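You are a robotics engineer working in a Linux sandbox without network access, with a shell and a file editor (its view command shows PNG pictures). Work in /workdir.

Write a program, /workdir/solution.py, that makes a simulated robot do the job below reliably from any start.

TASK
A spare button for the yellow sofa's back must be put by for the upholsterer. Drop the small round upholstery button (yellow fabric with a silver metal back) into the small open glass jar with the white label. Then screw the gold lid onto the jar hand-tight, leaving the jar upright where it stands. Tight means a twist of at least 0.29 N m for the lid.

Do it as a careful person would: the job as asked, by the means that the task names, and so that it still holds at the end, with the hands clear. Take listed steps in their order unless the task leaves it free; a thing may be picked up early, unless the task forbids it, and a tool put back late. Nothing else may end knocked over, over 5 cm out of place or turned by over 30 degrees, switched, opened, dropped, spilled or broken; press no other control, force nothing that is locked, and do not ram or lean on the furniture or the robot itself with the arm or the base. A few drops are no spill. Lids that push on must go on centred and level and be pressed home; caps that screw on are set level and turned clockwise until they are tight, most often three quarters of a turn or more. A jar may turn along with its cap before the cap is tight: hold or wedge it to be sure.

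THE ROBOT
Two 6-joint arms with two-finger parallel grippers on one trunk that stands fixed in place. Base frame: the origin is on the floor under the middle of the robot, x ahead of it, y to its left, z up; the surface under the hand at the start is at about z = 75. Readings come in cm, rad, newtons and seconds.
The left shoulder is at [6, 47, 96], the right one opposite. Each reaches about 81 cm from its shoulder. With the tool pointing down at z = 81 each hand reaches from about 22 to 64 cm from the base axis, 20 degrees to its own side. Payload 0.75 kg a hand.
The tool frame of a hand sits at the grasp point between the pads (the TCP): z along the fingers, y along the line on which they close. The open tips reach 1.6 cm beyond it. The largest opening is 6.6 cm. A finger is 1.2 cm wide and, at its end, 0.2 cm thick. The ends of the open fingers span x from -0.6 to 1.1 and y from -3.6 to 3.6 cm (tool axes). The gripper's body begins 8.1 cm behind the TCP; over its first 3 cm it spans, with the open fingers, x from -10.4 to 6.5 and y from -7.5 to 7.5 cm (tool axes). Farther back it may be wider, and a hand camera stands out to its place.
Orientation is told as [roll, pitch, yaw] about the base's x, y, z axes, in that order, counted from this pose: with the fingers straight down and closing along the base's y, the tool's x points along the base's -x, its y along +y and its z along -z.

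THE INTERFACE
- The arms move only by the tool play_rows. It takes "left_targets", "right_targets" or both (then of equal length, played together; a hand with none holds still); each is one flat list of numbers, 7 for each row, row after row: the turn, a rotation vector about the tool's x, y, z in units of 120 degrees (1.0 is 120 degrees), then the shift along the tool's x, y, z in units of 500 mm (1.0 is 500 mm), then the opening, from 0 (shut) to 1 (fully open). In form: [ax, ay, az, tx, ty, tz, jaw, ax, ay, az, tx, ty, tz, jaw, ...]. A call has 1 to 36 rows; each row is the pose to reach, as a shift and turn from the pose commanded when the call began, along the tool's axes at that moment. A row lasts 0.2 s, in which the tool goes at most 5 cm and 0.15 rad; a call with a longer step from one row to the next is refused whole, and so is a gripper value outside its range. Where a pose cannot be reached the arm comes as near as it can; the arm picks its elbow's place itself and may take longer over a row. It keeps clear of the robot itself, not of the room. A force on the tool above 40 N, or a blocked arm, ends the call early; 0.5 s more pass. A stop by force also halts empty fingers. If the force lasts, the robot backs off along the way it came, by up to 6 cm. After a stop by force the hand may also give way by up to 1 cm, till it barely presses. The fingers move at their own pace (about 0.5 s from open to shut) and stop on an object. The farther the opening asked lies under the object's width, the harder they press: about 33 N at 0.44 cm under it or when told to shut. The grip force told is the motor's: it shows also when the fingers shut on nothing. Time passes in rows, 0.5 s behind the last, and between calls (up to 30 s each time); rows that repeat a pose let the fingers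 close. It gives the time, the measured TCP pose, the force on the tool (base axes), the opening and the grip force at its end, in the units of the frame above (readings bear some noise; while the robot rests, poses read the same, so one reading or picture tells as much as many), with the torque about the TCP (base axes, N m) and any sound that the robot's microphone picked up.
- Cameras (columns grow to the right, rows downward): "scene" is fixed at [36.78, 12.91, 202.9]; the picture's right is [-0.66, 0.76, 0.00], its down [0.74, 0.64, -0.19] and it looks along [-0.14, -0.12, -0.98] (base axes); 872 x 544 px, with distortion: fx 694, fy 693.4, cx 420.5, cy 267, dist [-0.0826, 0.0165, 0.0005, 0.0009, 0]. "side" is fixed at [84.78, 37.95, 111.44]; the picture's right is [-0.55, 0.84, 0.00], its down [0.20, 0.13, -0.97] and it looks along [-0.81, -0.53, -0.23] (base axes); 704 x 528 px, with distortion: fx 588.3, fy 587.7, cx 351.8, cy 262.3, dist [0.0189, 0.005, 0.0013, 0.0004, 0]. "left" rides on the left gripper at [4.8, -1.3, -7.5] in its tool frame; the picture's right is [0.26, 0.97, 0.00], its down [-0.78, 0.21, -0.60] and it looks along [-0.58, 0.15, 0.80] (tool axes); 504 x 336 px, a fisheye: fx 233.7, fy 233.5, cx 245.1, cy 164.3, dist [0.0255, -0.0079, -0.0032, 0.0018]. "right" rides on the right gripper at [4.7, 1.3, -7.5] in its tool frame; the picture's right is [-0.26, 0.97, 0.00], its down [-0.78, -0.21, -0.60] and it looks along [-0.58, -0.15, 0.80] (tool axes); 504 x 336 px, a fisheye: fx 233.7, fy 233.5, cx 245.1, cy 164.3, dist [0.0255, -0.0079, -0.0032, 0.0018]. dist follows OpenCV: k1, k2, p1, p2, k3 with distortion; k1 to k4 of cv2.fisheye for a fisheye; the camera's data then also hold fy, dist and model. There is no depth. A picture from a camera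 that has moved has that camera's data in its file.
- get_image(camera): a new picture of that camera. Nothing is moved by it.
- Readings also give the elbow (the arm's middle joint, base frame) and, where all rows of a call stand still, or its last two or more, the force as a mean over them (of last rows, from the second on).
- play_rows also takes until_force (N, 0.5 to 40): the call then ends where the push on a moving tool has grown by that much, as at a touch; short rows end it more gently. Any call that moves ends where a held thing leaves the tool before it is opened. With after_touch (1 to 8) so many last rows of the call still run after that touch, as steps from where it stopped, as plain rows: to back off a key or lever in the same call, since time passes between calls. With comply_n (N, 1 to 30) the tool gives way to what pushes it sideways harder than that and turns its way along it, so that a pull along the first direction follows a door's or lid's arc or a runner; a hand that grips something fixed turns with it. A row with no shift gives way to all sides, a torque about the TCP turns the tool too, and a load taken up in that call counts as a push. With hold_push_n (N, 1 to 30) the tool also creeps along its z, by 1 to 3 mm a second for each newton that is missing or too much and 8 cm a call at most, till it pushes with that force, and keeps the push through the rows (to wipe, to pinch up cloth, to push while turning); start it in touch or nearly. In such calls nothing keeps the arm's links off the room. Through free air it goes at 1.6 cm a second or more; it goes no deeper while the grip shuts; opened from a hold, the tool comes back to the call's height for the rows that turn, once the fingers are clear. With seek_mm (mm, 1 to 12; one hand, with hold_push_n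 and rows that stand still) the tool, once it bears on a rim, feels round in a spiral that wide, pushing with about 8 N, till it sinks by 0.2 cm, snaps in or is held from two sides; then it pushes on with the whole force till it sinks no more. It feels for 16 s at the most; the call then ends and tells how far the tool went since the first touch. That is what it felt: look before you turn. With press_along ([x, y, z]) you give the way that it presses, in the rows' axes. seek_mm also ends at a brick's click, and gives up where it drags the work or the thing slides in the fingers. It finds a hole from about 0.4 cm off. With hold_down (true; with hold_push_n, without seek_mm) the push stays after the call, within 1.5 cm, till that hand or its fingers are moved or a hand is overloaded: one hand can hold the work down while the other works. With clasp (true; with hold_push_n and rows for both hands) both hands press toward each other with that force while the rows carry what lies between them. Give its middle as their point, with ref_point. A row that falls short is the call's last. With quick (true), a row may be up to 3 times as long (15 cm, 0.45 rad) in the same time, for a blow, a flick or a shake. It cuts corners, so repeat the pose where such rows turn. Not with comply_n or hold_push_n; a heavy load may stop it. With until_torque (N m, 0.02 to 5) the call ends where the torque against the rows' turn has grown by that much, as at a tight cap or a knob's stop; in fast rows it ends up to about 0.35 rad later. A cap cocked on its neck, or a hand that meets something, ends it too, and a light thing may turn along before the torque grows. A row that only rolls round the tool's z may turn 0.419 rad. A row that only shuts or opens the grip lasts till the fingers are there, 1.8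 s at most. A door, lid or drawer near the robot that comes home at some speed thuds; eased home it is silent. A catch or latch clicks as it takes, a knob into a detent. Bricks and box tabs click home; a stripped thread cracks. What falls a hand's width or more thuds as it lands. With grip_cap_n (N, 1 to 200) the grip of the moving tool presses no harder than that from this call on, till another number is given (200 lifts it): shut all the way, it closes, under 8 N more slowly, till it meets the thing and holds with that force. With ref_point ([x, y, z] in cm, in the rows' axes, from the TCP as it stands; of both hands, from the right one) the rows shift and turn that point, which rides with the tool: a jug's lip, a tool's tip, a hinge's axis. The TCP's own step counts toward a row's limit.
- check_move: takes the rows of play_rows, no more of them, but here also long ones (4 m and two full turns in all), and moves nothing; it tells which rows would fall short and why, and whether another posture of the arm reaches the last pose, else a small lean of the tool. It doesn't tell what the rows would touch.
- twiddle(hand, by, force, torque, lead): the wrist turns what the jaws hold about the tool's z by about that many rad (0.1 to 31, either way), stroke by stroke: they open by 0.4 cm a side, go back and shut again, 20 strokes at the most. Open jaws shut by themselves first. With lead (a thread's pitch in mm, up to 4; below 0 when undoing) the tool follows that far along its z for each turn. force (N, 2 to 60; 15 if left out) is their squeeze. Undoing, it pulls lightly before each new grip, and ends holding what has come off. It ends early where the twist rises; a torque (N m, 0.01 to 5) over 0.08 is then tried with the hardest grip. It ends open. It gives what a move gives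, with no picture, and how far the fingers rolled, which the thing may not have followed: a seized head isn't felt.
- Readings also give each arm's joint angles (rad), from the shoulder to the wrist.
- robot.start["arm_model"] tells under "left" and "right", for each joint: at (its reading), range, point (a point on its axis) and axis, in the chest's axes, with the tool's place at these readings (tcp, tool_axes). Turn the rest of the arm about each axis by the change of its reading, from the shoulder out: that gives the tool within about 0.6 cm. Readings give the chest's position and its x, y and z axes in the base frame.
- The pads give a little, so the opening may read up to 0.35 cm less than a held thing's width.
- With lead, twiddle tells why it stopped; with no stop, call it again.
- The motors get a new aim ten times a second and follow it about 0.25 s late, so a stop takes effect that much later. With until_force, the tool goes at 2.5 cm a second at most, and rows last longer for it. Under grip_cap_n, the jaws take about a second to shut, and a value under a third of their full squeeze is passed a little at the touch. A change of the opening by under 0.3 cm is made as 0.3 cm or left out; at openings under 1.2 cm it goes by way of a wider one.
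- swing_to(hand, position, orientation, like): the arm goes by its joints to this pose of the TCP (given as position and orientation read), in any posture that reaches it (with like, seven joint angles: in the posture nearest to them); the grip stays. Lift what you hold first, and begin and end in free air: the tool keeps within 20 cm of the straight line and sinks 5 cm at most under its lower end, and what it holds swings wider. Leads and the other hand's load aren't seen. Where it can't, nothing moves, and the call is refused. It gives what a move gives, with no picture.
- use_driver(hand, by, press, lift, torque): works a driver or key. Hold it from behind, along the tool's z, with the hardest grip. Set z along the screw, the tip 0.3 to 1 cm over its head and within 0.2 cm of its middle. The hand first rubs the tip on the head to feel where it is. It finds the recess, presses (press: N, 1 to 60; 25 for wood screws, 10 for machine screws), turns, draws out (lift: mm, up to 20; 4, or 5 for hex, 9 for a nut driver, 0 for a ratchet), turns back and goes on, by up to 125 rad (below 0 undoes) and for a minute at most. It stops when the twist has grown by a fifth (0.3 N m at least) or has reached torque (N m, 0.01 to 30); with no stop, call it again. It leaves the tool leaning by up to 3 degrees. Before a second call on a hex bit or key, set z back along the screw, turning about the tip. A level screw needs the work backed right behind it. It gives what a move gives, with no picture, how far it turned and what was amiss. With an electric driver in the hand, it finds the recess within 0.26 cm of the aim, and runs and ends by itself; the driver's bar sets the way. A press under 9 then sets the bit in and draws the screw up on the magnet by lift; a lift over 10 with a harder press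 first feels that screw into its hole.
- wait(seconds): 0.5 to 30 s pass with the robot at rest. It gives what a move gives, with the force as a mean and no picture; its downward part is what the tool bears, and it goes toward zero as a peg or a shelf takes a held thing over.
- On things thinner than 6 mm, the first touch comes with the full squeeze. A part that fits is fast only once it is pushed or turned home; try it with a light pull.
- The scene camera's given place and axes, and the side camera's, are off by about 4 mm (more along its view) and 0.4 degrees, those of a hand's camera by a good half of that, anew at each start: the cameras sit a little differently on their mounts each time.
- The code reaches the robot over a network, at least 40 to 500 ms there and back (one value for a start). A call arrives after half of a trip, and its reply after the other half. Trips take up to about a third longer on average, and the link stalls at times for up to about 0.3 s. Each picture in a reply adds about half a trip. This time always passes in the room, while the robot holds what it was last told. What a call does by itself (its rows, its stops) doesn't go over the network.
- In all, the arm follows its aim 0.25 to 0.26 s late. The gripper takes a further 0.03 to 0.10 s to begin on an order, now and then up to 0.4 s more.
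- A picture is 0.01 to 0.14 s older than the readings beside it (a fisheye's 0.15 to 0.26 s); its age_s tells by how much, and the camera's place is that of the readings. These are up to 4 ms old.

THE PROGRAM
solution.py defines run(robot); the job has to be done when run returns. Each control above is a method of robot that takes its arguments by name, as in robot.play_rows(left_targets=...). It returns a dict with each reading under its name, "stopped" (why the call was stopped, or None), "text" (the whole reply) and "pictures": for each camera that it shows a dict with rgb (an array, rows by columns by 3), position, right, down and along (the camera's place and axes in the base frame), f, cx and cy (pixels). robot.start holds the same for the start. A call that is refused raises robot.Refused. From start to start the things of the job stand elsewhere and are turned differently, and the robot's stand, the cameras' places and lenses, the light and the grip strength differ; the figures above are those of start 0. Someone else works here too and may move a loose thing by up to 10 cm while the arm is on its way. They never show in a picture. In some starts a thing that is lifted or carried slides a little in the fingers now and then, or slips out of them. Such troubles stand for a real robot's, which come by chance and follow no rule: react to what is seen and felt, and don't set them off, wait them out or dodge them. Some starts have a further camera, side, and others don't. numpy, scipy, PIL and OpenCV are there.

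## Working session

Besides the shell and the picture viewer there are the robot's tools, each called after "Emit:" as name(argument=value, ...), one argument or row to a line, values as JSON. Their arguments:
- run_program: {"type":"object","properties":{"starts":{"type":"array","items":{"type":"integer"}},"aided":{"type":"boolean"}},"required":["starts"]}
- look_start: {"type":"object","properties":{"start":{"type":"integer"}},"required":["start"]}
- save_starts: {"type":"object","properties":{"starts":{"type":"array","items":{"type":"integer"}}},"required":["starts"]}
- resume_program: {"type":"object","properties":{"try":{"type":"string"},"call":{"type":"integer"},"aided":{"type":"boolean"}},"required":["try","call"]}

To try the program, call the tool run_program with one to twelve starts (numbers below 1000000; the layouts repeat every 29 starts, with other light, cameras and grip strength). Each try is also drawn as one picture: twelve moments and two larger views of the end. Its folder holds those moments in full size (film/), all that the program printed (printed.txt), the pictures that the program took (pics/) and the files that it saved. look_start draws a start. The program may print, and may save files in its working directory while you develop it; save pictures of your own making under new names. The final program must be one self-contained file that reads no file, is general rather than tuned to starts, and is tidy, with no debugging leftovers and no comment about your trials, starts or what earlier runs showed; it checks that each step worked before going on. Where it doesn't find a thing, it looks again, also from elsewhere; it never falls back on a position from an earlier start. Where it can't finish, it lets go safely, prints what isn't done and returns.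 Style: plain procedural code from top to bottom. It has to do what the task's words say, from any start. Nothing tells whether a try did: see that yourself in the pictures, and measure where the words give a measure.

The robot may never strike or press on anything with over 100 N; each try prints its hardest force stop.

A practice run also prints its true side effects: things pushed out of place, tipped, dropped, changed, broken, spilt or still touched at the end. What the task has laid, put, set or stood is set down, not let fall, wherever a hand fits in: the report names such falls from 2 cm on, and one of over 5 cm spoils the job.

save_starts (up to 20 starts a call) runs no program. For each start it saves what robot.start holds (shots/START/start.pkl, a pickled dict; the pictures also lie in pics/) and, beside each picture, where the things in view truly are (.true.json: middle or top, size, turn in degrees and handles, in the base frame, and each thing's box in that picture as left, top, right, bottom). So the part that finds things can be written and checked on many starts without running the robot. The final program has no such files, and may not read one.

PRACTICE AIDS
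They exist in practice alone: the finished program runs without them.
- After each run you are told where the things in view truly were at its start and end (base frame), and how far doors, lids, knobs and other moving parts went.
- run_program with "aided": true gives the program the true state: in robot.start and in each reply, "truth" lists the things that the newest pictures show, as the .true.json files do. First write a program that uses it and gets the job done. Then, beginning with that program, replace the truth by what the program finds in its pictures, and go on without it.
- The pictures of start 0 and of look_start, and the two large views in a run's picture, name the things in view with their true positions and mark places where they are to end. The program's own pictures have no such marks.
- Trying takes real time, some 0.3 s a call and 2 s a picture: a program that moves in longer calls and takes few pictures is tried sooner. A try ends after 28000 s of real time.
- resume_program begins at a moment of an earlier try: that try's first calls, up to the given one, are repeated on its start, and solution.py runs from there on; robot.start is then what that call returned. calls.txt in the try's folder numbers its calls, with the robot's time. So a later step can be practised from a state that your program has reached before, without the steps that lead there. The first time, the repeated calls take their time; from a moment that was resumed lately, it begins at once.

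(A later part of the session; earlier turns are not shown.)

```bash
cd /workdir && ls && cat mk.sh && cat src/10_head.py src/20_geom.py
```

```text
__pycache__
crop.py
dev
mk.sh
mont.py
pics
res.py
runs
shots
show.py
solution.py
src
src_v1
start0
t1.py
t10.py
t11.py
t12.py
t13.py
t14.py
t15.py
t16.py
t17.py
t18.py
t19.py
t2.py
t20.py
t21.py
t22.py
t3.py
t4.py
t5.py
t6.py
t7.py
t8.py
t9.py
tab.py
v
#!/bin/sh
# dev build; "./mk.sh final" strips the dev lines and the wrapper
cd /workdir
if [ "$1" = final ]; then cat src/*.py | grep -v '#dev$' > solution.py; else cat src/*.py $1 dev/wrap.py > solution.py; fi
python3 -m py_compile solution.py && wc -l solution.py
"""Drop the upholstery button into the glass jar and screw the gold lid on.

Lengths are in cm, angles in rad, forces in N. Places are in the base frame.
"""
import cv2
import numpy as np
from scipy.optimize import least_squares
from scipy.spatial.transform import Rotation

HANDS = ("left", "right")
UP = np.array([0.0, 0.0, 1.0])
DEG = np.pi / 180

# The arms
TOOL_DOWN = np.diag([-1.0, 1.0, -1.0])
JOINTS = [0, 1, 3, 4, 5, 6]
# Friction holds a joint still while its aim leads it by less than these angles, back or ahead.
DEAD_BAND = np.array([[-0.12, -1.65, -0.5, -0.35, -0.45, -0.3], [0.12, 0.55, 0.5, 0.35, 0.3, 0.3]]) * DEG
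STIFFNESS = np.array([60, 130, 220, 12, 37, 11])  # N m per rad
OFFSET_SPREAD = np.array([0.8, 1.0, 1.4, 2.3, 1.8, 3.2]) * DEG
WRIST = 20.0
PARK = {"left": [30.0, 42.0, 103.0], "right": [30.0, -42.0, 103.0]}
PLATE_FRONT, PLATE_TOP = 18.5, 83.5

# The grippers, in their tool frame
OPENING = 6.6
TIPS = np.array([0.4, 0.0, 1.6])
FINGER_OUTLINE = np.array([[1.44, 1.59, -1.4], [0.91, 0.0, 1.6], [-0.12, 0.0, 1.6], [-1.11, 0.24, -1.4]])
GRIPPER = np.array([[x, y, -8.5] for x in (-3.0, 3.4) for y in (-7.5, -4.0, 0.0, 4.0, 7.5)]
                   + [[x, y, -4.5] for x in (-2.4, 2.9) for y in (-6.5, 6.5)]
                   + [[6.5, 0, -8], [-7, 0, -10], [-11, 0, -10], [3.4, 0, -15], [3.4, 0, -22]])

# The things
TABLE = 75.0
JAR_RADIUS, JAR_TOP = 3.4, TABLE + 9.3
HEIGHT = {"ring": TABLE + 7.8, "lid": TABLE + 0.75, "button": TABLE + 0.5}
WIDTH = {"lid": (5.2, 6.0), "button": (0.5, 3.1)}
SQUEEZE = {"lid": 200, "button": 7, "jar": 200}
TRAVEL = JAR_TOP + 8.0
HOLD_LEAN = 65 * DEG
STROKE = 60 * DEG

arms = {}
readings = {}


class Trouble(Exception):
    """A step could not be done."""


# ---------------------------------------------------------------- geometry

def unit(v):
    return v / (np.linalg.norm(v, axis=-1, keepdims=True) + 1e-12)


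def turn(rotvec):
    return Rotation.from_rotvec(rotvec).as_matrix()


def turn_of(matrix):
    return Rotation.from_matrix(matrix).as_rotvec()


def heading(azimuth):
    return np.array([np.cos(azimuth), np.sin(azimuth), 0.0])


def leaning(azimuth, lean):
    """Tool axes with level jaws and the fingers leaning out toward the azimuth."""
    return turn(UP * azimuth) @ turn([0.0, -lean, 0.0]) @ TOOL_DOWN


def maximise(score, middle, spread, first=1500, rounds=20):
    """Population search for the best row of parameters; gives it and its score."""
    rng = np.random.default_rng(0)
    rows = middle + rng.normal(size=(first, len(middle))) * spread
    rows[0] = middle
    values = score(rows)
    for _ in range(rounds):
        best = np.argsort(-values)[:40]
        rows, values = rows[best], values[best]
        a, b, c = rng.integers(40, size=(3, 50 * len(middle)))
        new = rows[a] + (rows[b] - rows[c]) * rng.uniform(0.05, 0.8, (len(a), 1))
        rows, values = np.vstack([rows, new]), np.r_[values, score(new)]
    return rows[values.argmax()], values.max()


# -------------------------------------------------------------------- arms

def set_up_arms(start):
    readings.clear()
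    readings.update(start)
    chest, origin = np.array(start["chest axes"]).T, np.array(start["chest position"])
    for hand in HANDS:
        model = start["arm_model"][hand]
        arms[hand] = {
            "at": np.array(model["at"])[JOINTS],
            "range": np.array(model["range"])[JOINTS],
            "points": np.array(model["point"])[JOINTS] @ chest.T + origin,
            "axes": unit(np.array(model["axis"])[JOINTS] @ chest.T),
            "tcp": chest @ model["tcp"] + origin,
            "tool": turn(turn_of(chest @ np.array(model["tool_axes"]).T)),
            "aim": read_pose(hand),  # the pose that the motors were last told
            "band": DEAD_BAND,       # as learnt on the way
            "lead": np.zeros(6),     # where each joint's aim lies in that band
            "jaw": 1.0,
            "offset": np.zeros(6),   # the true joint angles less the read ones
            "sightings": [],         # what the offsets are learnt from
            "mount": np.zeros(3),    # the hand camera's true place, seen from the given one
        }


def forward(hand, angles):
    """TCP, tool axes and Jacobian at these joint angles."""
    arm = arms[hand]
    turns = turn(arm["axes"] * (angles - arm["at"])[:, None])
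    rot, shift, axes, points = np.eye(3), np.zeros(3), [], []
    for axis, point, joint in zip(arm["axes"], arm["points"], turns):
        axes.append(rot @ axis)
        points.append(rot @ point + shift)
        shift = shift + rot @ (point - joint @ point)
        rot = rot @ joint
    tcp = rot @ arm["tcp"] + shift
    return tcp, rot @ arm["tool"], np.vstack([np.cross(axes, tcp - points).T, np.transpose(axes)])


def inverse(hand, place, axes, angles=None):
    """Joint angles for a pose, near the given ones or the present ones."""
    if angles is None:
        angles = np.array(readings[hand + "_joint angles"])[JOINTS]
    weight = np.array([1, 1, 1, 20, 20, 20])
    for _ in range(60):
        tcp, tool, jacobian = forward(hand, angles)
        miss = weight * np.r_[place - tcp, turn_of(axes @ tool.T)]
        if np.abs(miss).max() < 1e-3:
            break
        jacobian = jacobian * weight[:, None]
        step = np.linalg.solve(jacobian.T @ jacobian + 0.05 * np.eye(6), jacobian.T @ miss)
        angles = angles + step * min(1.0, 0.4 / np.abs(step).max())
    return angles


def read_pose(hand):
    axes = Rotation.from_euler("xyz", readings[hand + "_orientation"]).as_matrix() @ TOOL_DOWN
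    return np.array(readings[hand + "_position"], float), axes


def joints(hand):
    return inverse(hand, *read_pose(hand)) + arms[hand]["offset"]


def pose(hand):
    """The true TCP and tool axes."""
    return forward(hand, joints(hand))[:2]


def shoulder(hand):
    return arms[hand]["points"][1]


def bearing(hand, place):
    away = place - shoulder(hand)
    return np.arctan2(away[1], away[0])


def send(robot, hand, aims, **options):
    """Play motor aims as rows; gives the reason if the call ended early."""
    arm = arms[hand]
    place, axes = arm["aim"]
    rows = []
    for to_place, to_axes in aims:
        rows += [*(turn_of(axes.T @ to_axes) / (120 * DEG)), *(axes.T @ (to_place - place) / 50), arm["jaw"]]
    reply = robot.play_rows(**{hand + "_targets": [float(v) for v in rows]}, **options)
    readings.update(reply)
    stopped = reply["stopped"] or ("out of reach" if "out of reach" in reply["text"] else None)
    arm["aim"] = read_pose(hand) if stopped else aims[-1]
    return stopped


def follow(robot, hand, poses, press=None, **options):
    """Lead the tool through true poses across the joints' dead bands; in touch, press down by `press`."""
    arm = arms[hand]
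    angles, lead, aims = joints(hand), arm["lead"], [arm["aim"]]
    for place, axes in poses:
        wanted = inverse(hand, place, axes, angles)
        lead, angles = np.clip(lead + 15 * (wanted - angles), *arm["band"]), wanted
        if press is not None:
            lead[1] = arm["band"][1, 1] if press else arm["band"][:, 1] @ [0.35, 0.65]
        load = -(press or 0) * forward(hand, angles)[2][2] / 100 / STIFFNESS
        aims += line(aims[-1], forward(hand, angles - arm["offset"] + lead + load), 4.8, 0.145)
    for first in range(1, len(aims), 36):
        stopped = send(robot, hand, aims[first:first + 36], **options)
        if stopped:
            break
    found = inverse(hand, *arm["aim"]) + arm["offset"] - joints(hand) - (0 if stopped else load)
    if press is None and not stopped:
        learn_band(arm, lead, found)
    arm["lead"] = np.clip(found, *arm["band"])
    print('     lag', found / DEG, 'miss', pose(hand)[0] - place)  #dev
    return stopped


def learn_band(arm, lead, found):
    """Shift each edge at which a joint was driven toward the lead that it really took."""
    driven = arm["band"] == lead
    band = np.clip(arm["band"] + 0.7 * driven * (found - lead), DEAD_BAND - 0.8 * DEG, DEAD_BAND + 0.8 * DEG)
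    width, usual = band[1] - band[0], DEAD_BAND[1] - DEAD_BAND[0]
    excess = width - np.clip(width, 0.6 * usual, 1.4 * usual)
    arm["band"] = band + driven[::-1] * [excess, -excess]


def line(start, end, step=2.5, turn_step=0.1):
    """Poses along the straight way from one pose to another."""
    way, swing = end[0] - start[0], turn_of(end[1] @ start[1].T)
    count = int(max(np.linalg.norm(way) / step, np.linalg.norm(swing) / turn_step)) + 1
    return [(start[0] + way * k / count, turn(swing * k / count) @ start[1]) for k in range(1, count + 1)]


def move(robot, hand, place, axes, within=None, step=2.5, tries=6):
    """Go straight to a pose; with `within`, correct until the TCP is that near. Gives the miss."""
    for _ in range(tries if within else 1):
        follow(robot, hand, line(pose(hand), (place, axes), step) + [(place, axes)] * 2)
        at, tool = pose(hand)
        miss = max(np.linalg.norm(at - place), 5 * np.linalg.norm(turn_of(tool @ axes.T)))
        if within and miss < within:
            break
    return miss


def descend(robot, hand, place, axes, within):
    """Come down to a place in ever shorter steps, each of which makes good the last one's drift."""
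    for _ in range(8):
        height = pose(hand)[0][2] - place[2]
        move(robot, hand, place + max(0.0, 0.5 * height - 0.15) * UP, axes, step=0.6)
        miss = pose(hand)[0] - place
        if miss[2] < 0.12 and np.linalg.norm(miss[:2]) < within:
            return
        if readings[hand + "_force"][2] > 14:
            return


def set_jaws(robot, hand, width, **options):
    """Open or shut the fingers; gives the opening that they reach."""
    arms[hand]["jaw"] = width / OPENING
    send(robot, hand, [arms[hand]["aim"]], **options)
    return readings[hand + "_grip_width"]


def posture(hand, place, axes):
    """Joint angles for a pose with the elbow up and the wrist bent forward."""
    angles = inverse(hand, place, axes, np.array([bearing(hand, place), 0.6, 1.2, 0.0, 1.0, 0.0]))
    if angles[4] < 0:
        angles[3:] = angles[3] + np.pi, -angles[4], angles[5] + np.pi
    return (angles + np.pi) % (2 * np.pi) - np.pi


def swing(robot, hand, place, axes):
    """Go by the joints from one pose in free air to another, never straightening the wrist."""
    first, last = joints(hand), posture(hand, place, axes)
    floor = min(pose(hand)[0][2], place[2])
    count = max(len(line(pose(hand), (place, axes))), int(np.abs(last - first).max() / 0.12))
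    poses = [forward(hand, angles) for angles in np.linspace(first, last, count + 1)[1:]]
    follow(robot, hand, [(np.maximum(at, [-np.inf, -np.inf, floor]), tool) for at, tool, _ in poses])
    if np.linalg.norm(pose(hand)[0] - place) > 4:
        raise Trouble(f"the {hand} arm was stopped on its way")


def awkwardness(hand, place, axes, jar=None):
    """Zero for an easy pose; grows near full stretch, a straight wrist, limits, the plate and the jar."""
    stretch = np.linalg.norm(place - WRIST * axes[:, 2] - shoulder(hand))
    if stretch > 60:
        return 10 * stretch
    angles = posture(hand, place, axes) / DEG
    corners = place + GRIPPER @ axes.T
    room = np.maximum(corners[:, 0] - PLATE_FRONT, corners[:, 2] - PLATE_TOP).min()
    if jar is not None:
        aside = np.linalg.norm((corners - jar)[:, :2], axis=1) - JAR_RADIUS
        room = min(room, np.maximum(aside, corners[:, 2] - JAR_TOP).min())
    excess = [(stretch - 53) / 2, 2 * (stretch - 56), (30 - angles[4]) / 6,
              (np.abs(angles).max() - 145) / 5, 2 * (3 - room)]
    return (np.maximum(excess, 0) ** 2).sum()
```

```bash
cd /workdir && cat src/30_cam.py src/40_plan.py
```

```text
# ----------------------------------------------------------------- cameras

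def project(view, points):
    """Pixel columns and rows of points of the base frame."""
    x, y, z = np.moveaxis(((points - view["place"]) @ view["axes"]).astype(np.float32), -1, 0)
    k = [float(v) for v in view["dist"]]
    if view["model"] == "fisheye":
        r = np.hypot(x, y) + 1e-9
        a = np.arctan2(r, z)
        scale = a * (1 + a**2 * (k[0] + a**2 * (k[1] + a**2 * (k[2] + a**2 * k[3])))) / r
        u, v = x * scale, y * scale
    else:
        x, y = x / np.maximum(z, 1e-3), y / np.maximum(z, 1e-3)
        r2 = np.minimum(x * x + y * y, 2.0)
        scale = 1 + r2 * (k[0] + r2 * (k[1] + r2 * k[4]))
        u = x * scale + 2 * k[2] * x * y + k[3] * (r2 + 2 * x * x)
        v = y * scale + 2 * k[3] * x * y + k[2] * (r2 + 2 * y * y)
    return np.float32(view["cx"] + view["f"] * u), np.float32(view["cy"] + view["fy"] * v)


def sample(view, image, points):
    """The image's values at a table of points; NaN where nothing shows."""
    return cv2.remap(image, *project(view, points), cv2.INTER_LINEAR, borderValue=(np.nan,) * 4)


def make_view(name, picture):
    """A picture with its camera's pose and three layers: yellowness, brightness, glare."""
    view = {"fy": picture["f"], "dist": np.zeros(5), "model": "radial", **picture}
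    view["place"] = np.array(picture["position"], float)
    view["axes"] = np.array([picture["right"], picture["down"], picture["along"]], float).T
    rgb = picture["rgb"].astype(np.float32) + 8
    view["layers"] = np.dstack([np.log(rgb[..., :2].mean(axis=2) / rgb[..., 2]), np.log(rgb.mean(axis=2)),
                                np.clip((rgb[..., :2].min(axis=2) - 235) / 15, 0, 1)])
    yellow, light, _ = cv2.split(cv2.GaussianBlur(view["layers"], (0, 0), 1.0))
    view["hidden"] = np.zeros(light.shape, bool)
    if name in HANDS:
        fingers = cv2.morphologyEx(np.uint8((light < np.log(70)) & (yellow < 0.4)), cv2.MORPH_OPEN, np.ones((5, 5)))
        view["hidden"] = cv2.dilate(fingers, np.ones((5, 5))) > 0
        (read_tcp, read_tool), (tcp, tool) = read_pose(name), pose(name)
        view["place"] = tcp + tool @ ((view["place"] - read_tcp) @ read_tool + arms[name]["mount"])
        view["axes"] = tool @ read_tool.T @ view["axes"]
    return view


def look(robot, name):
    return make_view(name, robot.get_image(camera=name)["pictures"][name])


def calibrate_camera(hand, view):
    """Find the hand camera's true place from the outline of the open fingers; tells if it did."""
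    tcp, tool = pose(hand)
    points, normals = [], []
    for side in (-1, 1):
        outline = (FINGER_OUTLINE + [0, readings[hand + "_grip_width"] / 2, 0]) * [1, side, 1] @ tool.T + tcp
        for a, b in zip(outline, outline[1:]):
            points.append(np.linspace(a, b, 14)[1:-1])
            normals.append(side * unit(np.cross(points[-1] - view["place"], b - a)))
    points, normals, shift = np.vstack(points), np.vstack(normals), np.zeros(3)
    for gap, spread in ((0.25, 0.3), (0.06, 0.08)):
        grey = cv2.GaussianBlur(view["rgb"].mean(axis=2, dtype=np.float32), (0, 0), 12 * gap)

        def score(rows):
            outer, inner = (sample(view, grey, points + out * normals - rows[:, None]) for out in (gap, -gap))
            return np.nan_to_num(np.tanh((outer - inner) / 100)).mean(axis=1)

        shift, value = maximise(score, shift, spread, 400, 12)
    if value > 0.3:
        arms[hand]["mount"] += tool.T @ shift
    print('mount', hand, arms[hand]["mount"], value)  #dev
    return value > 0.3


# ---------------------------------------------------------- finding things

# Each thing shows round edges with yellow on one side. An edge is the outline of a thin
# hoop: radius, height over the thing's middle, half thickness, +1 if the yellow lies
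# inside it or -1 if outside, how wide the yellow is, and the arc that shows (degrees from
# the side that faces the camera).
EDGES = {
    "lid": [(2.78, 0.65, 0.10, 1, 0.7, 75, 285), (2.83, -0.70, 0.05, 1, 0.7, -70, 70)],
    "ring": [(2.68, 0.0, 0.15, 1, 0.15, -180, 180), (2.68, 0.0, 0.15, -1, 0.15, -180, 180)],
    "button": [(1.20, -0.10, 0.20, 1, 0.16, -180, 180), (1.08, 0.15, 0.0, -1, 0.16, -180, 180)],
}


def edge_pairs(view, edges, middles, axis, gap, spacing):
    """For each middle, points just inside and just outside the yellow along all its edges."""
    toward = view["place"] - middles
    front = unit(toward - np.outer(toward @ axis, axis))[:, None]
    side = np.cross(axis, front)
    inside, outside = [], []
    for radius, height, half, sign, width, first, last in edges:
        angle = np.arange(first + spacing / 2, last, spacing)[:, None] * DEG
        spoke = front * np.cos(angle) + side * np.sin(angle)
        hoop = middles[:, None] + height * axis + radius * spoke
        normal = sign * unit(np.cross(hoop - view["place"], np.cross(axis, spoke)))
        inside.append(hoop + (half - min(gap, width)) * normal)
        outside.append(hoop + (half + gap) * normal)
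    return np.concatenate(inside, axis=1), np.concatenate(outside, axis=1)


def blurred(view, sigma):
    image = cv2.GaussianBlur(view["layers"], (0, 0), sigma)
    image[view["hidden"]] = np.nan
    return image


def contrast(view, image, inside, outside):
    """How much yellower the inner points are; glare on the gold counts as yellow."""
    a, b = sample(view, image, inside), sample(view, image, outside)
    step = a - b
    glare = np.where(a[..., 2] > 0, a[..., 2] * step[..., 1], -np.inf)
    return np.nan_to_num(np.maximum(step[..., 0], glare), nan=0.0)


def difference(view, image, inside, outside):
    """How much the inner points differ from the outer ones in any way."""
    step = sample(view, image, inside) - sample(view, image, outside)
    return np.nan_to_num(np.hypot(step[..., 0], 0.6 * step[..., 1]))


def search(view, kind, around, reach, axis=UP):
    """The best place of a thing within `reach` along x, y and z, and a score of up to 1."""
    grid = np.meshgrid(*(np.arange(-r, r + 0.1, 0.25) for r in np.broadcast_to(reach, 3)))
    middles = around + np.stack(grid, axis=-1).reshape(-1, 3)
    image = blurred(view, max(0.5, 0.08 * view["f"] / np.linalg.norm(around - view["place"])))
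    for spacing, keep in ((45, 400), (10, 1)):
        scores = []
        for part in np.array_split(middles, len(middles) // 10000 + 1):
            steps = contrast(view, image, *edge_pairs(view, EDGES[kind], part, axis, 0.6 if kind == "lid" else 0.35, spacing))
            if kind in ("ring", "button"):
                steps = np.minimum(*np.split(steps, 2, axis=1))
            scores.append(np.clip(steps / (0.25 if kind == "lid" else 0.12), -0.3, 1).mean(axis=1))
        scores = np.concatenate(scores)
        middles = middles[np.argsort(-scores)[:keep]]
    return middles[0], scores.max()


def fit(view, kind, middle, axis=UP, tilt=0.0, edges=None):
    """Refine a thing's middle, and its axis by about `tilt`; also gives the share of edges seen."""
    edges = edges or EDGES[kind]
    size = edges[0][0]
    for gap, share in ((0.2, 1.0), (0.1, 0.3), (0.06, 0.1)):
        distance = np.linalg.norm(middle - view["place"])
        gap = max(gap, 1.2 * distance / view["f"])
        image = blurred(view, 0.6 * gap * view["f"] / distance)
        pairs = [points[0] - middle for points in edge_pairs(view, edges, middle[None], axis, gap, 4)]
        along = unit(middle - view["place"])
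        across = unit(np.cross(along, axis))
        shifts = np.array([across, np.cross(along, across), along * 0.3 * distance / size]) * 0.3 * share
        tilts = np.array([across, np.cross(axis, across)]) * tilt * share**0.5

        def steps(rows):
            rot = np.swapaxes(turn(rows[:, 3:] @ tilts), 1, 2)
            return (difference if kind == "ring" else contrast)(view, image, *[p @ rot + (middle + rows[:, :3] @ shifts)[:, None] for p in pairs])

        def score(rows):
            return np.tanh(np.maximum(steps(rows), -0.05) / 0.4).mean(axis=1) - 0.001 * (rows**2).sum(axis=1)

        best, value = maximise(score, np.zeros(5), 1.0, 400, 12)
        seen = (steps(best[None]) > 0.07).mean()
        middle, axis = middle + best[:3] @ shifts, turn(best[3:] @ tilts) @ axis
    fit.value = value  #dev
    return middle, axis, seen



def hide(view, kind, middle, axis):
    """Mask a held thing so that its edges are not taken for those of another."""
    outline = edge_pairs(view, EDGES[kind], middle[None], axis, 0.2, 10)[1][0]
    hull = cv2.convexHull(np.int32(np.stack(project(view, outline), axis=-1)))
    view["hidden"] = cv2.fillConvexPoly(np.uint8(view["hidden"]), hull, 1) > 0


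def spot(view, kind, guess, reach, axis=UP, tilt=0.0, least=0.55):
    """A thing's middle and axis in a close picture, or None if it does not show."""
    middle, score = search(view, kind, guess, reach, axis)
    middle, axis, seen = fit(view, kind, middle, axis, tilt)
    print('spot', kind, middle, 'd', middle - guess, 'tilt', axis[:2] / DEG, 'sc %.2f seen %.2f' % (score, seen))  #dev
    return (middle, axis) if seen > least else None


# ---------------------------------------------------------------- planning

def grip_place(kind, middle, axes):
    """Where the TCP goes to pinch a thing, with the fingertips just over its underside."""
    outward = axes[:, 2] * [1, 1, 0]
    height = TABLE - HEIGHT[kind] + (0.2 if kind == "lid" else 0.1) + 0.7 * np.linalg.norm(outward)
    return middle + (0.6 if kind == "lid" else 0.8) * outward + height * UP - axes @ TIPS


def drop_place(jar, axes):
    return jar + (JAR_TOP - HEIGHT["ring"] + 0.3) * UP - axes @ TIPS


def hold_place(jar, axes, short):
    """Where the TCP goes to pinch the jar's body, with the tips `short` of its middle."""
    return jar - 3.2 * UP - short * unit(axes[:, 2] * [1, 1, 0]) - axes @ TIPS


def backed_off(place, axes, height):
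    """A place on the way in, so much higher up, from which the hand camera sees the goal."""
    back = UP - 2 * axes[:, 2]
    return place + height * back / back[2]


def overhead(place, axes):
    return backed_off(place, axes, 6.0) * [1, 1, 0] + TRAVEL * UP


def approach_cost(hand, place, axes, jar):
    stops = (place, backed_off(place, axes, 6.0), overhead(place, axes))
    return max(awkwardness(hand, stop, axes, jar) for stop in stops)


def best_azimuth(hand, lean, middle, place_of, jar):
    """The cost and tool axes of the easiest side from which to come in at this lean."""
    options = []
    for offset in np.arange(-120, 121, 15) * DEG:
        axes = leaning(bearing(hand, middle) + offset, lean)
        options.append((approach_cost(hand, place_of(axes), axes, jar) + 0.3 * offset**2, axes))
    return min(options, key=lambda option: option[0])


def plan_button(button, jar):
    """The hand for the button, with its axes for picking and for dropping."""
    options = []
    for hand in HANDS:
        for lean in np.array([5, 15, 25, 35, 45]) * DEG:
            pick_cost, pick = best_azimuth(hand, lean, button, lambda axes: grip_place("button", button, axes), jar)
            drop_cost, drop = best_azimuth(hand, lean, jar, lambda axes: drop_place(jar, axes), None)
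            options.append((pick_cost + drop_cost + 8 * (lean - 15 * DEG)**2, hand, pick, drop))
    plan_button.cost = min(o[0] for o in options)  #dev
    return min(options, key=lambda option: option[0])[1:]


def plan_lid(lid, jar):
    """Which hand turns and which holds, and how both lean so that they stay apart."""
    turner, holder = sorted(HANDS, key=lambda hand: np.linalg.norm(lid - shoulder(hand)))
    holds = bearing(holder, jar) + np.arange(-90, 91, 5) * DEG
    hold_costs = [approach_cost(holder, hold_place(jar, axes, 0.0), axes, None)
                  for axes in (leaning(azimuth, HOLD_LEAN) for azimuth in holds)]
    turns = bearing(turner, jar) + np.arange(-90, 91, 10) * DEG
    options = []
    for lean in np.arange(25, 56, 5) * DEG:
        pick_cost, pick = best_azimuth(turner, lean, lid, lambda axes: grip_place("lid", lid, axes), jar)
        costs = np.array([awkwardness(turner, grip_place("lid", jar + 3.0 * UP, axes), axes)
                          for axes in (leaning(azimuth, lean) for azimuth in turns)])
        for middle in turns[3:-3]:
            within = np.abs(turns - middle) < STROKE / 2 + DEG
            for hold, hold_cost in zip(holds, hold_costs):
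                crowding = max(0.0, 125 - np.arccos(np.cos(turns[within] - hold).max()) / DEG)
                cost = pick_cost + costs[within].max() + hold_cost + 0.1 * crowding**2 + 10 * lean**2
                options.append((cost, pick, leaning(middle + STROKE / 2, lean), leaning(hold, HOLD_LEAN)))
    plan_lid.cost = min(o[0] for o in options)  #dev
    return (turner, holder, *min(options, key=lambda option: option[0])[1:])
```

```bash
cd /workdir && cat src/50_task.py; cat dev/wrap.py; cat dev/lib.py
```

```text
# ------------------------------------------------------------------- steps

def learn_offsets(hand, kind, middle, axis):
    """Fit the joints' offsets so that all things seen stand upright, at their height and in one place.

    Gives the newly seen middle as it lies under these offsets.
    """
    arm = arms[hand]
    tcp, tool = pose(hand)
    arm["sightings"].append((kind, joints(hand) - arm["offset"], (middle - tcp) @ tool, axis @ tool))

    def placed(offset):
        rows = []
        for kind, angles, middle, axis in arm["sightings"]:
            tcp, tool, _ = forward(hand, angles + offset)
            rows.append([*(tcp + tool @ middle - HEIGHT[kind] * UP), *(tool @ axis)[:2]])
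        return np.array(rows)

    stayed = np.linalg.norm(np.diff(placed(arm["offset"])[:, :2], axis=0), axis=1) < 2.0

    def misfit(offset):
        rows = placed(offset)
        wander = np.diff(rows[:, :2], axis=0)[stayed]
        return np.r_[wander.ravel() / 0.15, rows[:, 2] / 0.2, rows[:, 3:].ravel() / (1.3 * DEG), offset / OFFSET_SPREAD]

    arm["offset"] = least_squares(misfit, arm["offset"], loss="soft_l1", x_scale=DEG, xtol=1e-3).x
    print('offset', hand, arm["offset"] / DEG, 'res', placed(arm["offset"])[-1, 2:] / [1, DEG, DEG])  #dev
    return placed(arm["offset"])[-1, :3] + HEIGHT[kind] * UP


def see(robot, hand, kind, guess, reach=(3.5, 3.5, 1.5)):
    """Where the hand's camera finds a thing that stands on the table."""
    found = spot(look(robot, hand), kind, guess, reach, tilt=0.05)
    if not found or np.linalg.norm(found[0] - guess) > 4:
        raise Trouble(f"the {kind} is not where it was seen")
    return found[0] if kind == "button" else learn_offsets(hand, kind, *found)


def home_in(robot, hand, kind, middle, axes, stops):
    """Come nearer stop by stop, looking at each until the thing stays where it was seen."""
    for offset, steady in stops:
        for _ in range(4):
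            move(robot, hand, middle + offset, axes, within=0.6, tries=2)
            before, middle = middle, see(robot, hand, kind, middle)
            if np.linalg.norm(middle - before) < steady:
                break
        else:
            raise Trouble(f"the {kind} does not stay in one place")
    return middle


def survey_jar(robot, hand, jar, axes):
    """Look into the jar's mouth along the fingers; gives the middle of its ring."""
    offset = -8.0 * axes[:, 2]
    swing(robot, hand, (jar + offset) * [1, 1, 0] + TRAVEL * UP, axes)
    return home_in(robot, hand, "ring", jar, axes, [(offset, 1.0)])


def withdraw(robot, hand):
    """Back out the way in and rise over everything."""
    place, axes = pose(hand)
    if place[2] < TRAVEL - 2:
        back = backed_off(place, axes, min(6.0, TRAVEL - place[2])), axes
        follow(robot, hand, line((place, axes), back, 1.5) + line(back, (back[0] * [1, 1, 0] + TRAVEL * UP, axes)))


def park(robot, hand):
    withdraw(robot, hand)
    swing(robot, hand, np.array(PARK[hand]), TOOL_DOWN)


def relax(robot, hand):
    """Take the strain out of the joints, so that the hand neither creeps nor springs away."""
    arms[hand]["lead"] = arms[hand]["band"].mean(axis=0)
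    follow(robot, hand, [pose(hand)], press=0)


def holds(hand, kind):
    return WIDTH[kind][0] < readings[hand + "_grip_width"] < WIDTH[kind][1] and arms[hand]["jaw"] == 0


def pick_up(robot, hand, kind, middle, axes):
    """Pinch a thing that lies on the table and lift it."""
    offset = grip_place(kind, np.zeros(3), axes)
    withdraw(robot, hand)
    swing(robot, hand, overhead(middle + offset, axes), axes)
    stops = [(backed_off(offset, axes, height), steady) for height, steady in ((6.0, 1.5), (3.0, 0.25))]
    middle = home_in(robot, hand, kind, middle, axes, stops)
    descend(robot, hand, middle + offset + 1.7 * UP, axes, 0.2)
    descend(robot, hand, middle + offset, axes, 0.2)
    found = spot(look(robot, hand), kind, middle, (1.0, 1.0, 0.0), least=0.3)
    if not found or np.linalg.norm(found[0] - middle) > 0.7:
        raise Trouble(f"the {kind} is not between the fingers")
    set_jaws(robot, hand, 0.0, grip_cap_n=SQUEEZE[kind])
    place, axes = pose(hand)
    move(robot, hand, place + 2.0 * UP, axes, step=1.0)
    if not holds(hand, kind):
        raise Trouble(f"the fingers missed the {kind}")
    withdraw(robot, hand)


def drop_button(robot, button, jar):
    hand, pick, drop = plan_button(button, jar)
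    jar = survey_jar(robot, hand, jar, drop)
    pick_up(robot, hand, "button", button, pick)
    offset = drop_place(np.zeros(3), drop)
    jar = survey_jar(robot, hand, jar, drop)
    jar = home_in(robot, hand, "ring", jar, drop, [(offset + 1.5 * UP, 0.3)])
    descend(robot, hand, jar + offset, drop, 0.2)
    set_jaws(robot, hand, readings[hand + "_grip_width"] + 0.8)
    move(robot, hand, jar + offset + 3 * UP, drop)
    set_jaws(robot, hand, OPENING)
    look(robot, hand)  #dev
    park(robot, hand)
    look(robot, "scene")  #dev


def stand_by_jar(robot, hand, jar, axes):
    """Bring the open fingers before the jar's body; gives the middle of its ring."""
    jar = survey_jar(robot, hand, jar, turn(20 * DEG * axes[:, 1]) @ axes)
    stops = [(hold_place(np.zeros(3), axes, short), steady) for short, steady in ((6.0, 1.0), (3.2, 0.3))]
    return home_in(robot, hand, "ring", jar, axes, stops)


def pinch_jar(robot, hand, jar, axes):
    """The jar is a little wider than the jaws open: pinch it as near its middle as the tips get."""
    for _ in range(4):
        jar = see(robot, hand, "ring", jar)
        move(robot, hand, hold_place(jar, axes, 2.4), axes, within=0.15, step=0.5, tries=3)
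        move(robot, hand, hold_place(jar, axes, 1.5), axes, step=0.3)
        move(robot, hand, hold_place(jar, axes, 0.5), axes, step=0.2)
        jar = see(robot, hand, "ring", jar)
        miss = (pose(hand)[0] - hold_place(jar, pose(hand)[1], 0.8)) * [1, 1, 0]
        print('pinch miss', miss @ axes)  #dev
        if np.linalg.norm(miss) < 0.35 and set_jaws(robot, hand, 0.0, grip_cap_n=SQUEEZE["jar"]) > 6.2:
            relax(robot, hand)
            return jar
        set_jaws(robot, hand, OPENING)
    raise Trouble("the jar could not be held")


def renew_pinch(robot, hand, axes):
    """Follow the jar where it has crept toward the fingertips."""
    for _ in range(3):
        width = readings[hand + "_grip_width"]
        if width > 6.36:
            return
        if width < 5.7:
            raise Trouble("the jar slipped out of the fingers")
        set_jaws(robot, hand, OPENING)
        ahead = np.sqrt(JAR_RADIUS**2 - (width / 2 + 0.09)**2) - 0.65
        move(robot, hand, pose(hand)[0] + ahead * unit(axes[:, 2] * [1, 1, 0]), axes, step=0.2)
        set_jaws(robot, hand, 0.0)
        relax(robot, hand)


def turned(middle, start, angle, step):
    """Poses of a turn about the vertical through a point."""
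    turns = turn(np.outer(np.linspace(0, angle, int(abs(angle) / step) + 2)[1:], UP))
    return [(middle + rot @ (start[0] - middle), rot @ start[1]) for rot in turns]


def close_jar(robot, lid, jar):
    turner, holder, pick, first, hold = plan_lid(lid, jar)
    held = stand_by_jar(robot, holder, jar, hold)
    jar = survey_jar(robot, turner, jar, turn(-STROKE * UP) @ first)
    jar = survey_jar(robot, turner, jar, first)
    pick_up(robot, turner, "lid", lid, pick)
    before = held
    held = pinch_jar(robot, holder, held, hold)
    held = see(robot, holder, "ring", held)
    jar = jar + (held - before) * [1, 1, 0]
    offset = grip_place("lid", np.zeros(3), first)
    swing(robot, turner, (jar + offset) * [1, 1, 0] + TRAVEL * UP, first)
    true = lambda: np.array(_TRUTH['lid']['centre']) - _TRUTH['button jar']['centre'] - 3.17 * UP
    for attempt in range(4):
        for height in (6.5, 5.0, 4.0, 3.2, 2.6):
            descend(robot, turner, jar + offset + height * UP, first, 0.15)
            look(robot, turner)
            look(robot, holder)
            print('hover', height, pose(turner)[0] - offset - jar, true())
            jar = pose(turner)[0] - offset - true()
        move(robot, turner, jar + offset + 1.6 * UP, first, step=0.15)
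        look(robot, holder)
        follow(robot, turner, [pose(turner)] * 3, press=3)
        look(robot, turner)
        look(robot, holder)
        print('!seat', true())  #dev
        if true()[2] < 1.8:
            break
    rel = lambda: (_TRUTH['lid']['yaw'] - _TRUTH['button jar']['yaw']) % 360
    rel0 = rel()
    tight = 0
    for stroke in range(9):
        now = pose(turner)
        poses = turned(now[0] - offset, (now[0], first), -STROKE, 2.02 * DEG)
        width = readings[holder + "_grip_width"]
        for k in range(0, len(poses), 2):
            stopped = follow(robot, turner, poses[k:k + 2] + [poses[k + 1]] * 2, press=7)
            tool = pose(turner)[1]
            twist = (-np.array(readings[turner + "_torque"]) @ tool[:, 2] - 0.06) / -tool[2, 2]
            print('X', stroke, k, (rel0 - rel()) % 360, _TRUTH['button jar']['yaw'], readings[turner + "_torque"][2], round(twist, 2), readings[holder + "_grip_width"])
            if stopped or twist > 0.62 or readings[holder + "_grip_width"] < width - 0.1:
                break
        done = -turn_of(pose(turner)[1] @ now[1].T)[2]
        lid = pose(turner)[0] - turn(-done * UP) @ offset
        look(robot, holder)
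        print('!t %d' % (done / DEG), (rel0 - rel()) % 360, _TRUTH['button jar']['yaw'], readings[holder + '_grip_width'], round(twist, 2))  #dev
        tight += 2 * (twist > 0.45)
        relax(robot, turner)
        set_jaws(robot, turner, OPENING)
        place, axes = pose(turner)
        move(robot, turner, place + 2.2 * UP, axes, step=1.0)
        if tight > 1:
            break
        renew_pinch(robot, holder, hold)
        move(robot, turner, lid + backed_off(offset, first, 2.5), first)
        look(robot, holder)
        look(robot, turner)
        print('regrip', lid, _TRUTH['lid']['centre'])
        if stroke == 0:
            bridge = lid - _TRUTH['lid']['centre']
        lid = bridge + _TRUTH['lid']['centre']
        descend(robot, turner, lid + offset, first, 0.2)
        look(robot, turner)
        set_jaws(robot, turner, 0.0)
    set_jaws(robot, holder, OPENING)
    place, axes = pose(holder)
    move(robot, holder, place - 3.5 * unit(axes[:, 2] * [1, 1, 0]), axes, step=0.4)
    park(robot, turner)
    look(robot, holder)
    park(robot, holder)
    look(robot, "scene")


def run(robot):
    set_up_arms(robot.start)
    for hand in HANDS:
        calibrate_camera(hand, make_view(hand, robot.start["pictures"][hand]))
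    for hand in HANDS:
        park(robot, hand)
    view = look(robot, "scene")
    at = {kind: search(view, kind, np.array([40.0, 0.0, HEIGHT[kind]]), (20, 40, 0))[0] for kind in HEIGHT}
    for _ in range(3):
        try:
            drop_button(robot, at["button"], at["ring"])
            break
        except Trouble as trouble:
            print("!", trouble)
            for hand in HANDS:
                park(robot, hand)
            view = look(robot, "scene")
            at = {kind: search(view, kind, np.array([40.0, 0.0, HEIGHT[kind]]), (20, 40, 0))[0] for kind in HEIGHT}
    close_jar(robot, at["lid"], at["ring"])

# ======== dev wrapper ========
import pickle as _pk, io as _io, contextlib as _cl, traceback as _tb
_LOG=[]; _TRUTH={}
class _Rob:
    def __init__(s,r): s.r=r; s.start=r.start; s.Refused=r.Refused; s.n=0; s.keep('start',{},r.start)
    def keep(s,name,kw,rep):
        for t in rep.get('truth',[]): _TRUTH[t['name']]=t
        import copy
        _LOG.append((name,kw,dict(rep),{k:v for k,v in readings.items() if k not in('pictures','truth','text')},{h:{k:copy.deepcopy(v) for k,v in a.items() if k in('offset','sightings','mount','aim','band','lead','jaw')} for h,a in arms.items()}))
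    def __getattr__(s,name):
        def f(**kw):
            rep=getattr(s.r,name)(**kw); s.n+=1; s.keep(name,kw,rep)
            tr=' '.join(f"{k[:1] if k!='button jar' else 'j'}{_TRUTH[k]['centre']}y{_TRUTH[k].get('yaw')}t{_TRUTH[k].get('tilt')}" for k in('upholstery button','button jar','lid') if k in _TRUTH).replace(', ',' ')
            if name=='get_image': print(f'  #{s.n} pic',kw['camera'])
            else:
                h='left' if 'left_targets' in kw else 'right'
                ex=[l for l in rep['text'].split('\n') if not l.startswith(('left_','right_','chest','t:')) and 'joints allow' not in l and not l.startswith('stops so far')]
                if h+'_position' in rep: print(f"  #{s.n} t{rep['t']:.0f} {h[0]}{len(kw.get(h+'_targets',[]))//7} p{rep[h+'_position']} F{rep[h+'_force']} T{rep[h+'_torque']} w{rep[h+'_grip_width']} g{rep[h+'_gripper_force']:.0f}".replace(', ',' '),tr if tr!=getattr(_Rob,'last','') else '',*ex); _Rob.last=tr
            return rep
        return f
_run=run
def run(robot):
    np.set_printoptions(suppress=True,linewidth=200,precision=2)
    buf=_io.StringIO()
    try:
        with _cl.redirect_stdout(buf): _run(_Rob(robot))
    except Exception: buf.write(_tb.format_exc()+'!EXC '+_tb.format_exc().split('\n')[-2])
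    open('out.txt','w').write(buf.getvalue()); _pk.dump(_LOG,open('log.pkl','wb'))
    print('\n'.join(l for l in buf.getvalue().split('\n') if l[:1] in('!','N','D'))[-700:])
import glob,pickle,json,time,sys
for _f in sorted(glob.glob('/workdir/src/*.py')): exec(open(_f).read(),globals())
np.set_printoptions(suppress=True,linewidth=200,precision=2)
def load(s):
    d=pickle.load(open(f'/workdir/shots/{s}/start.pkl','rb')); T={}
    for f in glob.glob(f'/workdir/shots/{s}/pics/*.true.json'):
        for t in json.load(open(f))['things']: T[t['name']]=t
    return d,T
def old_views(run):
    L=pickle.load(open(f'/workdir/runs/{run}/log.pkl','rb')); set_up_arms(L[0][1]); out=[];T={}
    for t,r in L:
        T.update({x['name']:x for x in r['truth']})
        if t.startswith('pic'):
            readings.update(r['S']); n=t.split()[1]; v=make_view(n,r['pictures'][n]); v['name']=n; v['tag']=t; v['T']=dict(T); v['tcp']=read_pose(n) if n in HANDS else None; out.append(v)
    return out
def views(run):
    L=pickle.load(open(f'/workdir/runs/{run}/log.pkl','rb')); set_up_arms(L[0][2]); out={};T={}
    for i,(name,kw,r,rd,ar) in enumerate(L):
        T.update({x['name']:x for x in r.get('truth',[])})
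        if name=='get_image':
            readings.update(rd); n=kw['camera']
            for h in ar: arms[h].update(ar[h])
            v=make_view(n,r['pictures'][n]); v['name']=n; v['T']=dict(T); v['tcp']=pose(n) if n in HANDS else None; v['rd']=rd; v['ar']=ar; out[i]=v
    return out
def draw(v,items,K=3,size=420):
    im=cv2.resize(v['rgb'][...,::-1],None,fx=K,fy=K,interpolation=cv2.INTER_CUBIC); U=[]
    for e,m,a in items:
        p=edge_pairs(v,EDGES[e] if isinstance(e,str) else e,np.array(m,float)[None],a,0,8)[0]; u=np.stack(project(v,p),-1)[0]; U.append(u)
        for x in u: cv2.circle(im,tuple(int(round(t)) for t in (x+.5)*K-.5),1,(255,0,0),-1)
    U=np.vstack(U)*K; c=(U.min(0)+U.max(0))/2; w=(U.max(0)-U.min(0)).max()*1.25
    return cv2.resize(cv2.getRectSubPix(im,(int(w),int(w)),tuple(map(float,c))),(size,size),interpolation=cv2.INTER_AREA if w>size else cv2.INTER_LINEAR)
def sheet(ims,cols,out='/workdir/v/a.png'):
    ims=list(ims)
    while len(ims)%cols: ims.append(np.zeros_like(ims[0]))
    cv2.imwrite(out,np.vstack([np.hstack(ims[i:i+cols]) for i in range(0,len(ims),cols)]))
NAME={'lid':'lid','ring':'button jar','button':'upholstery button'}
```

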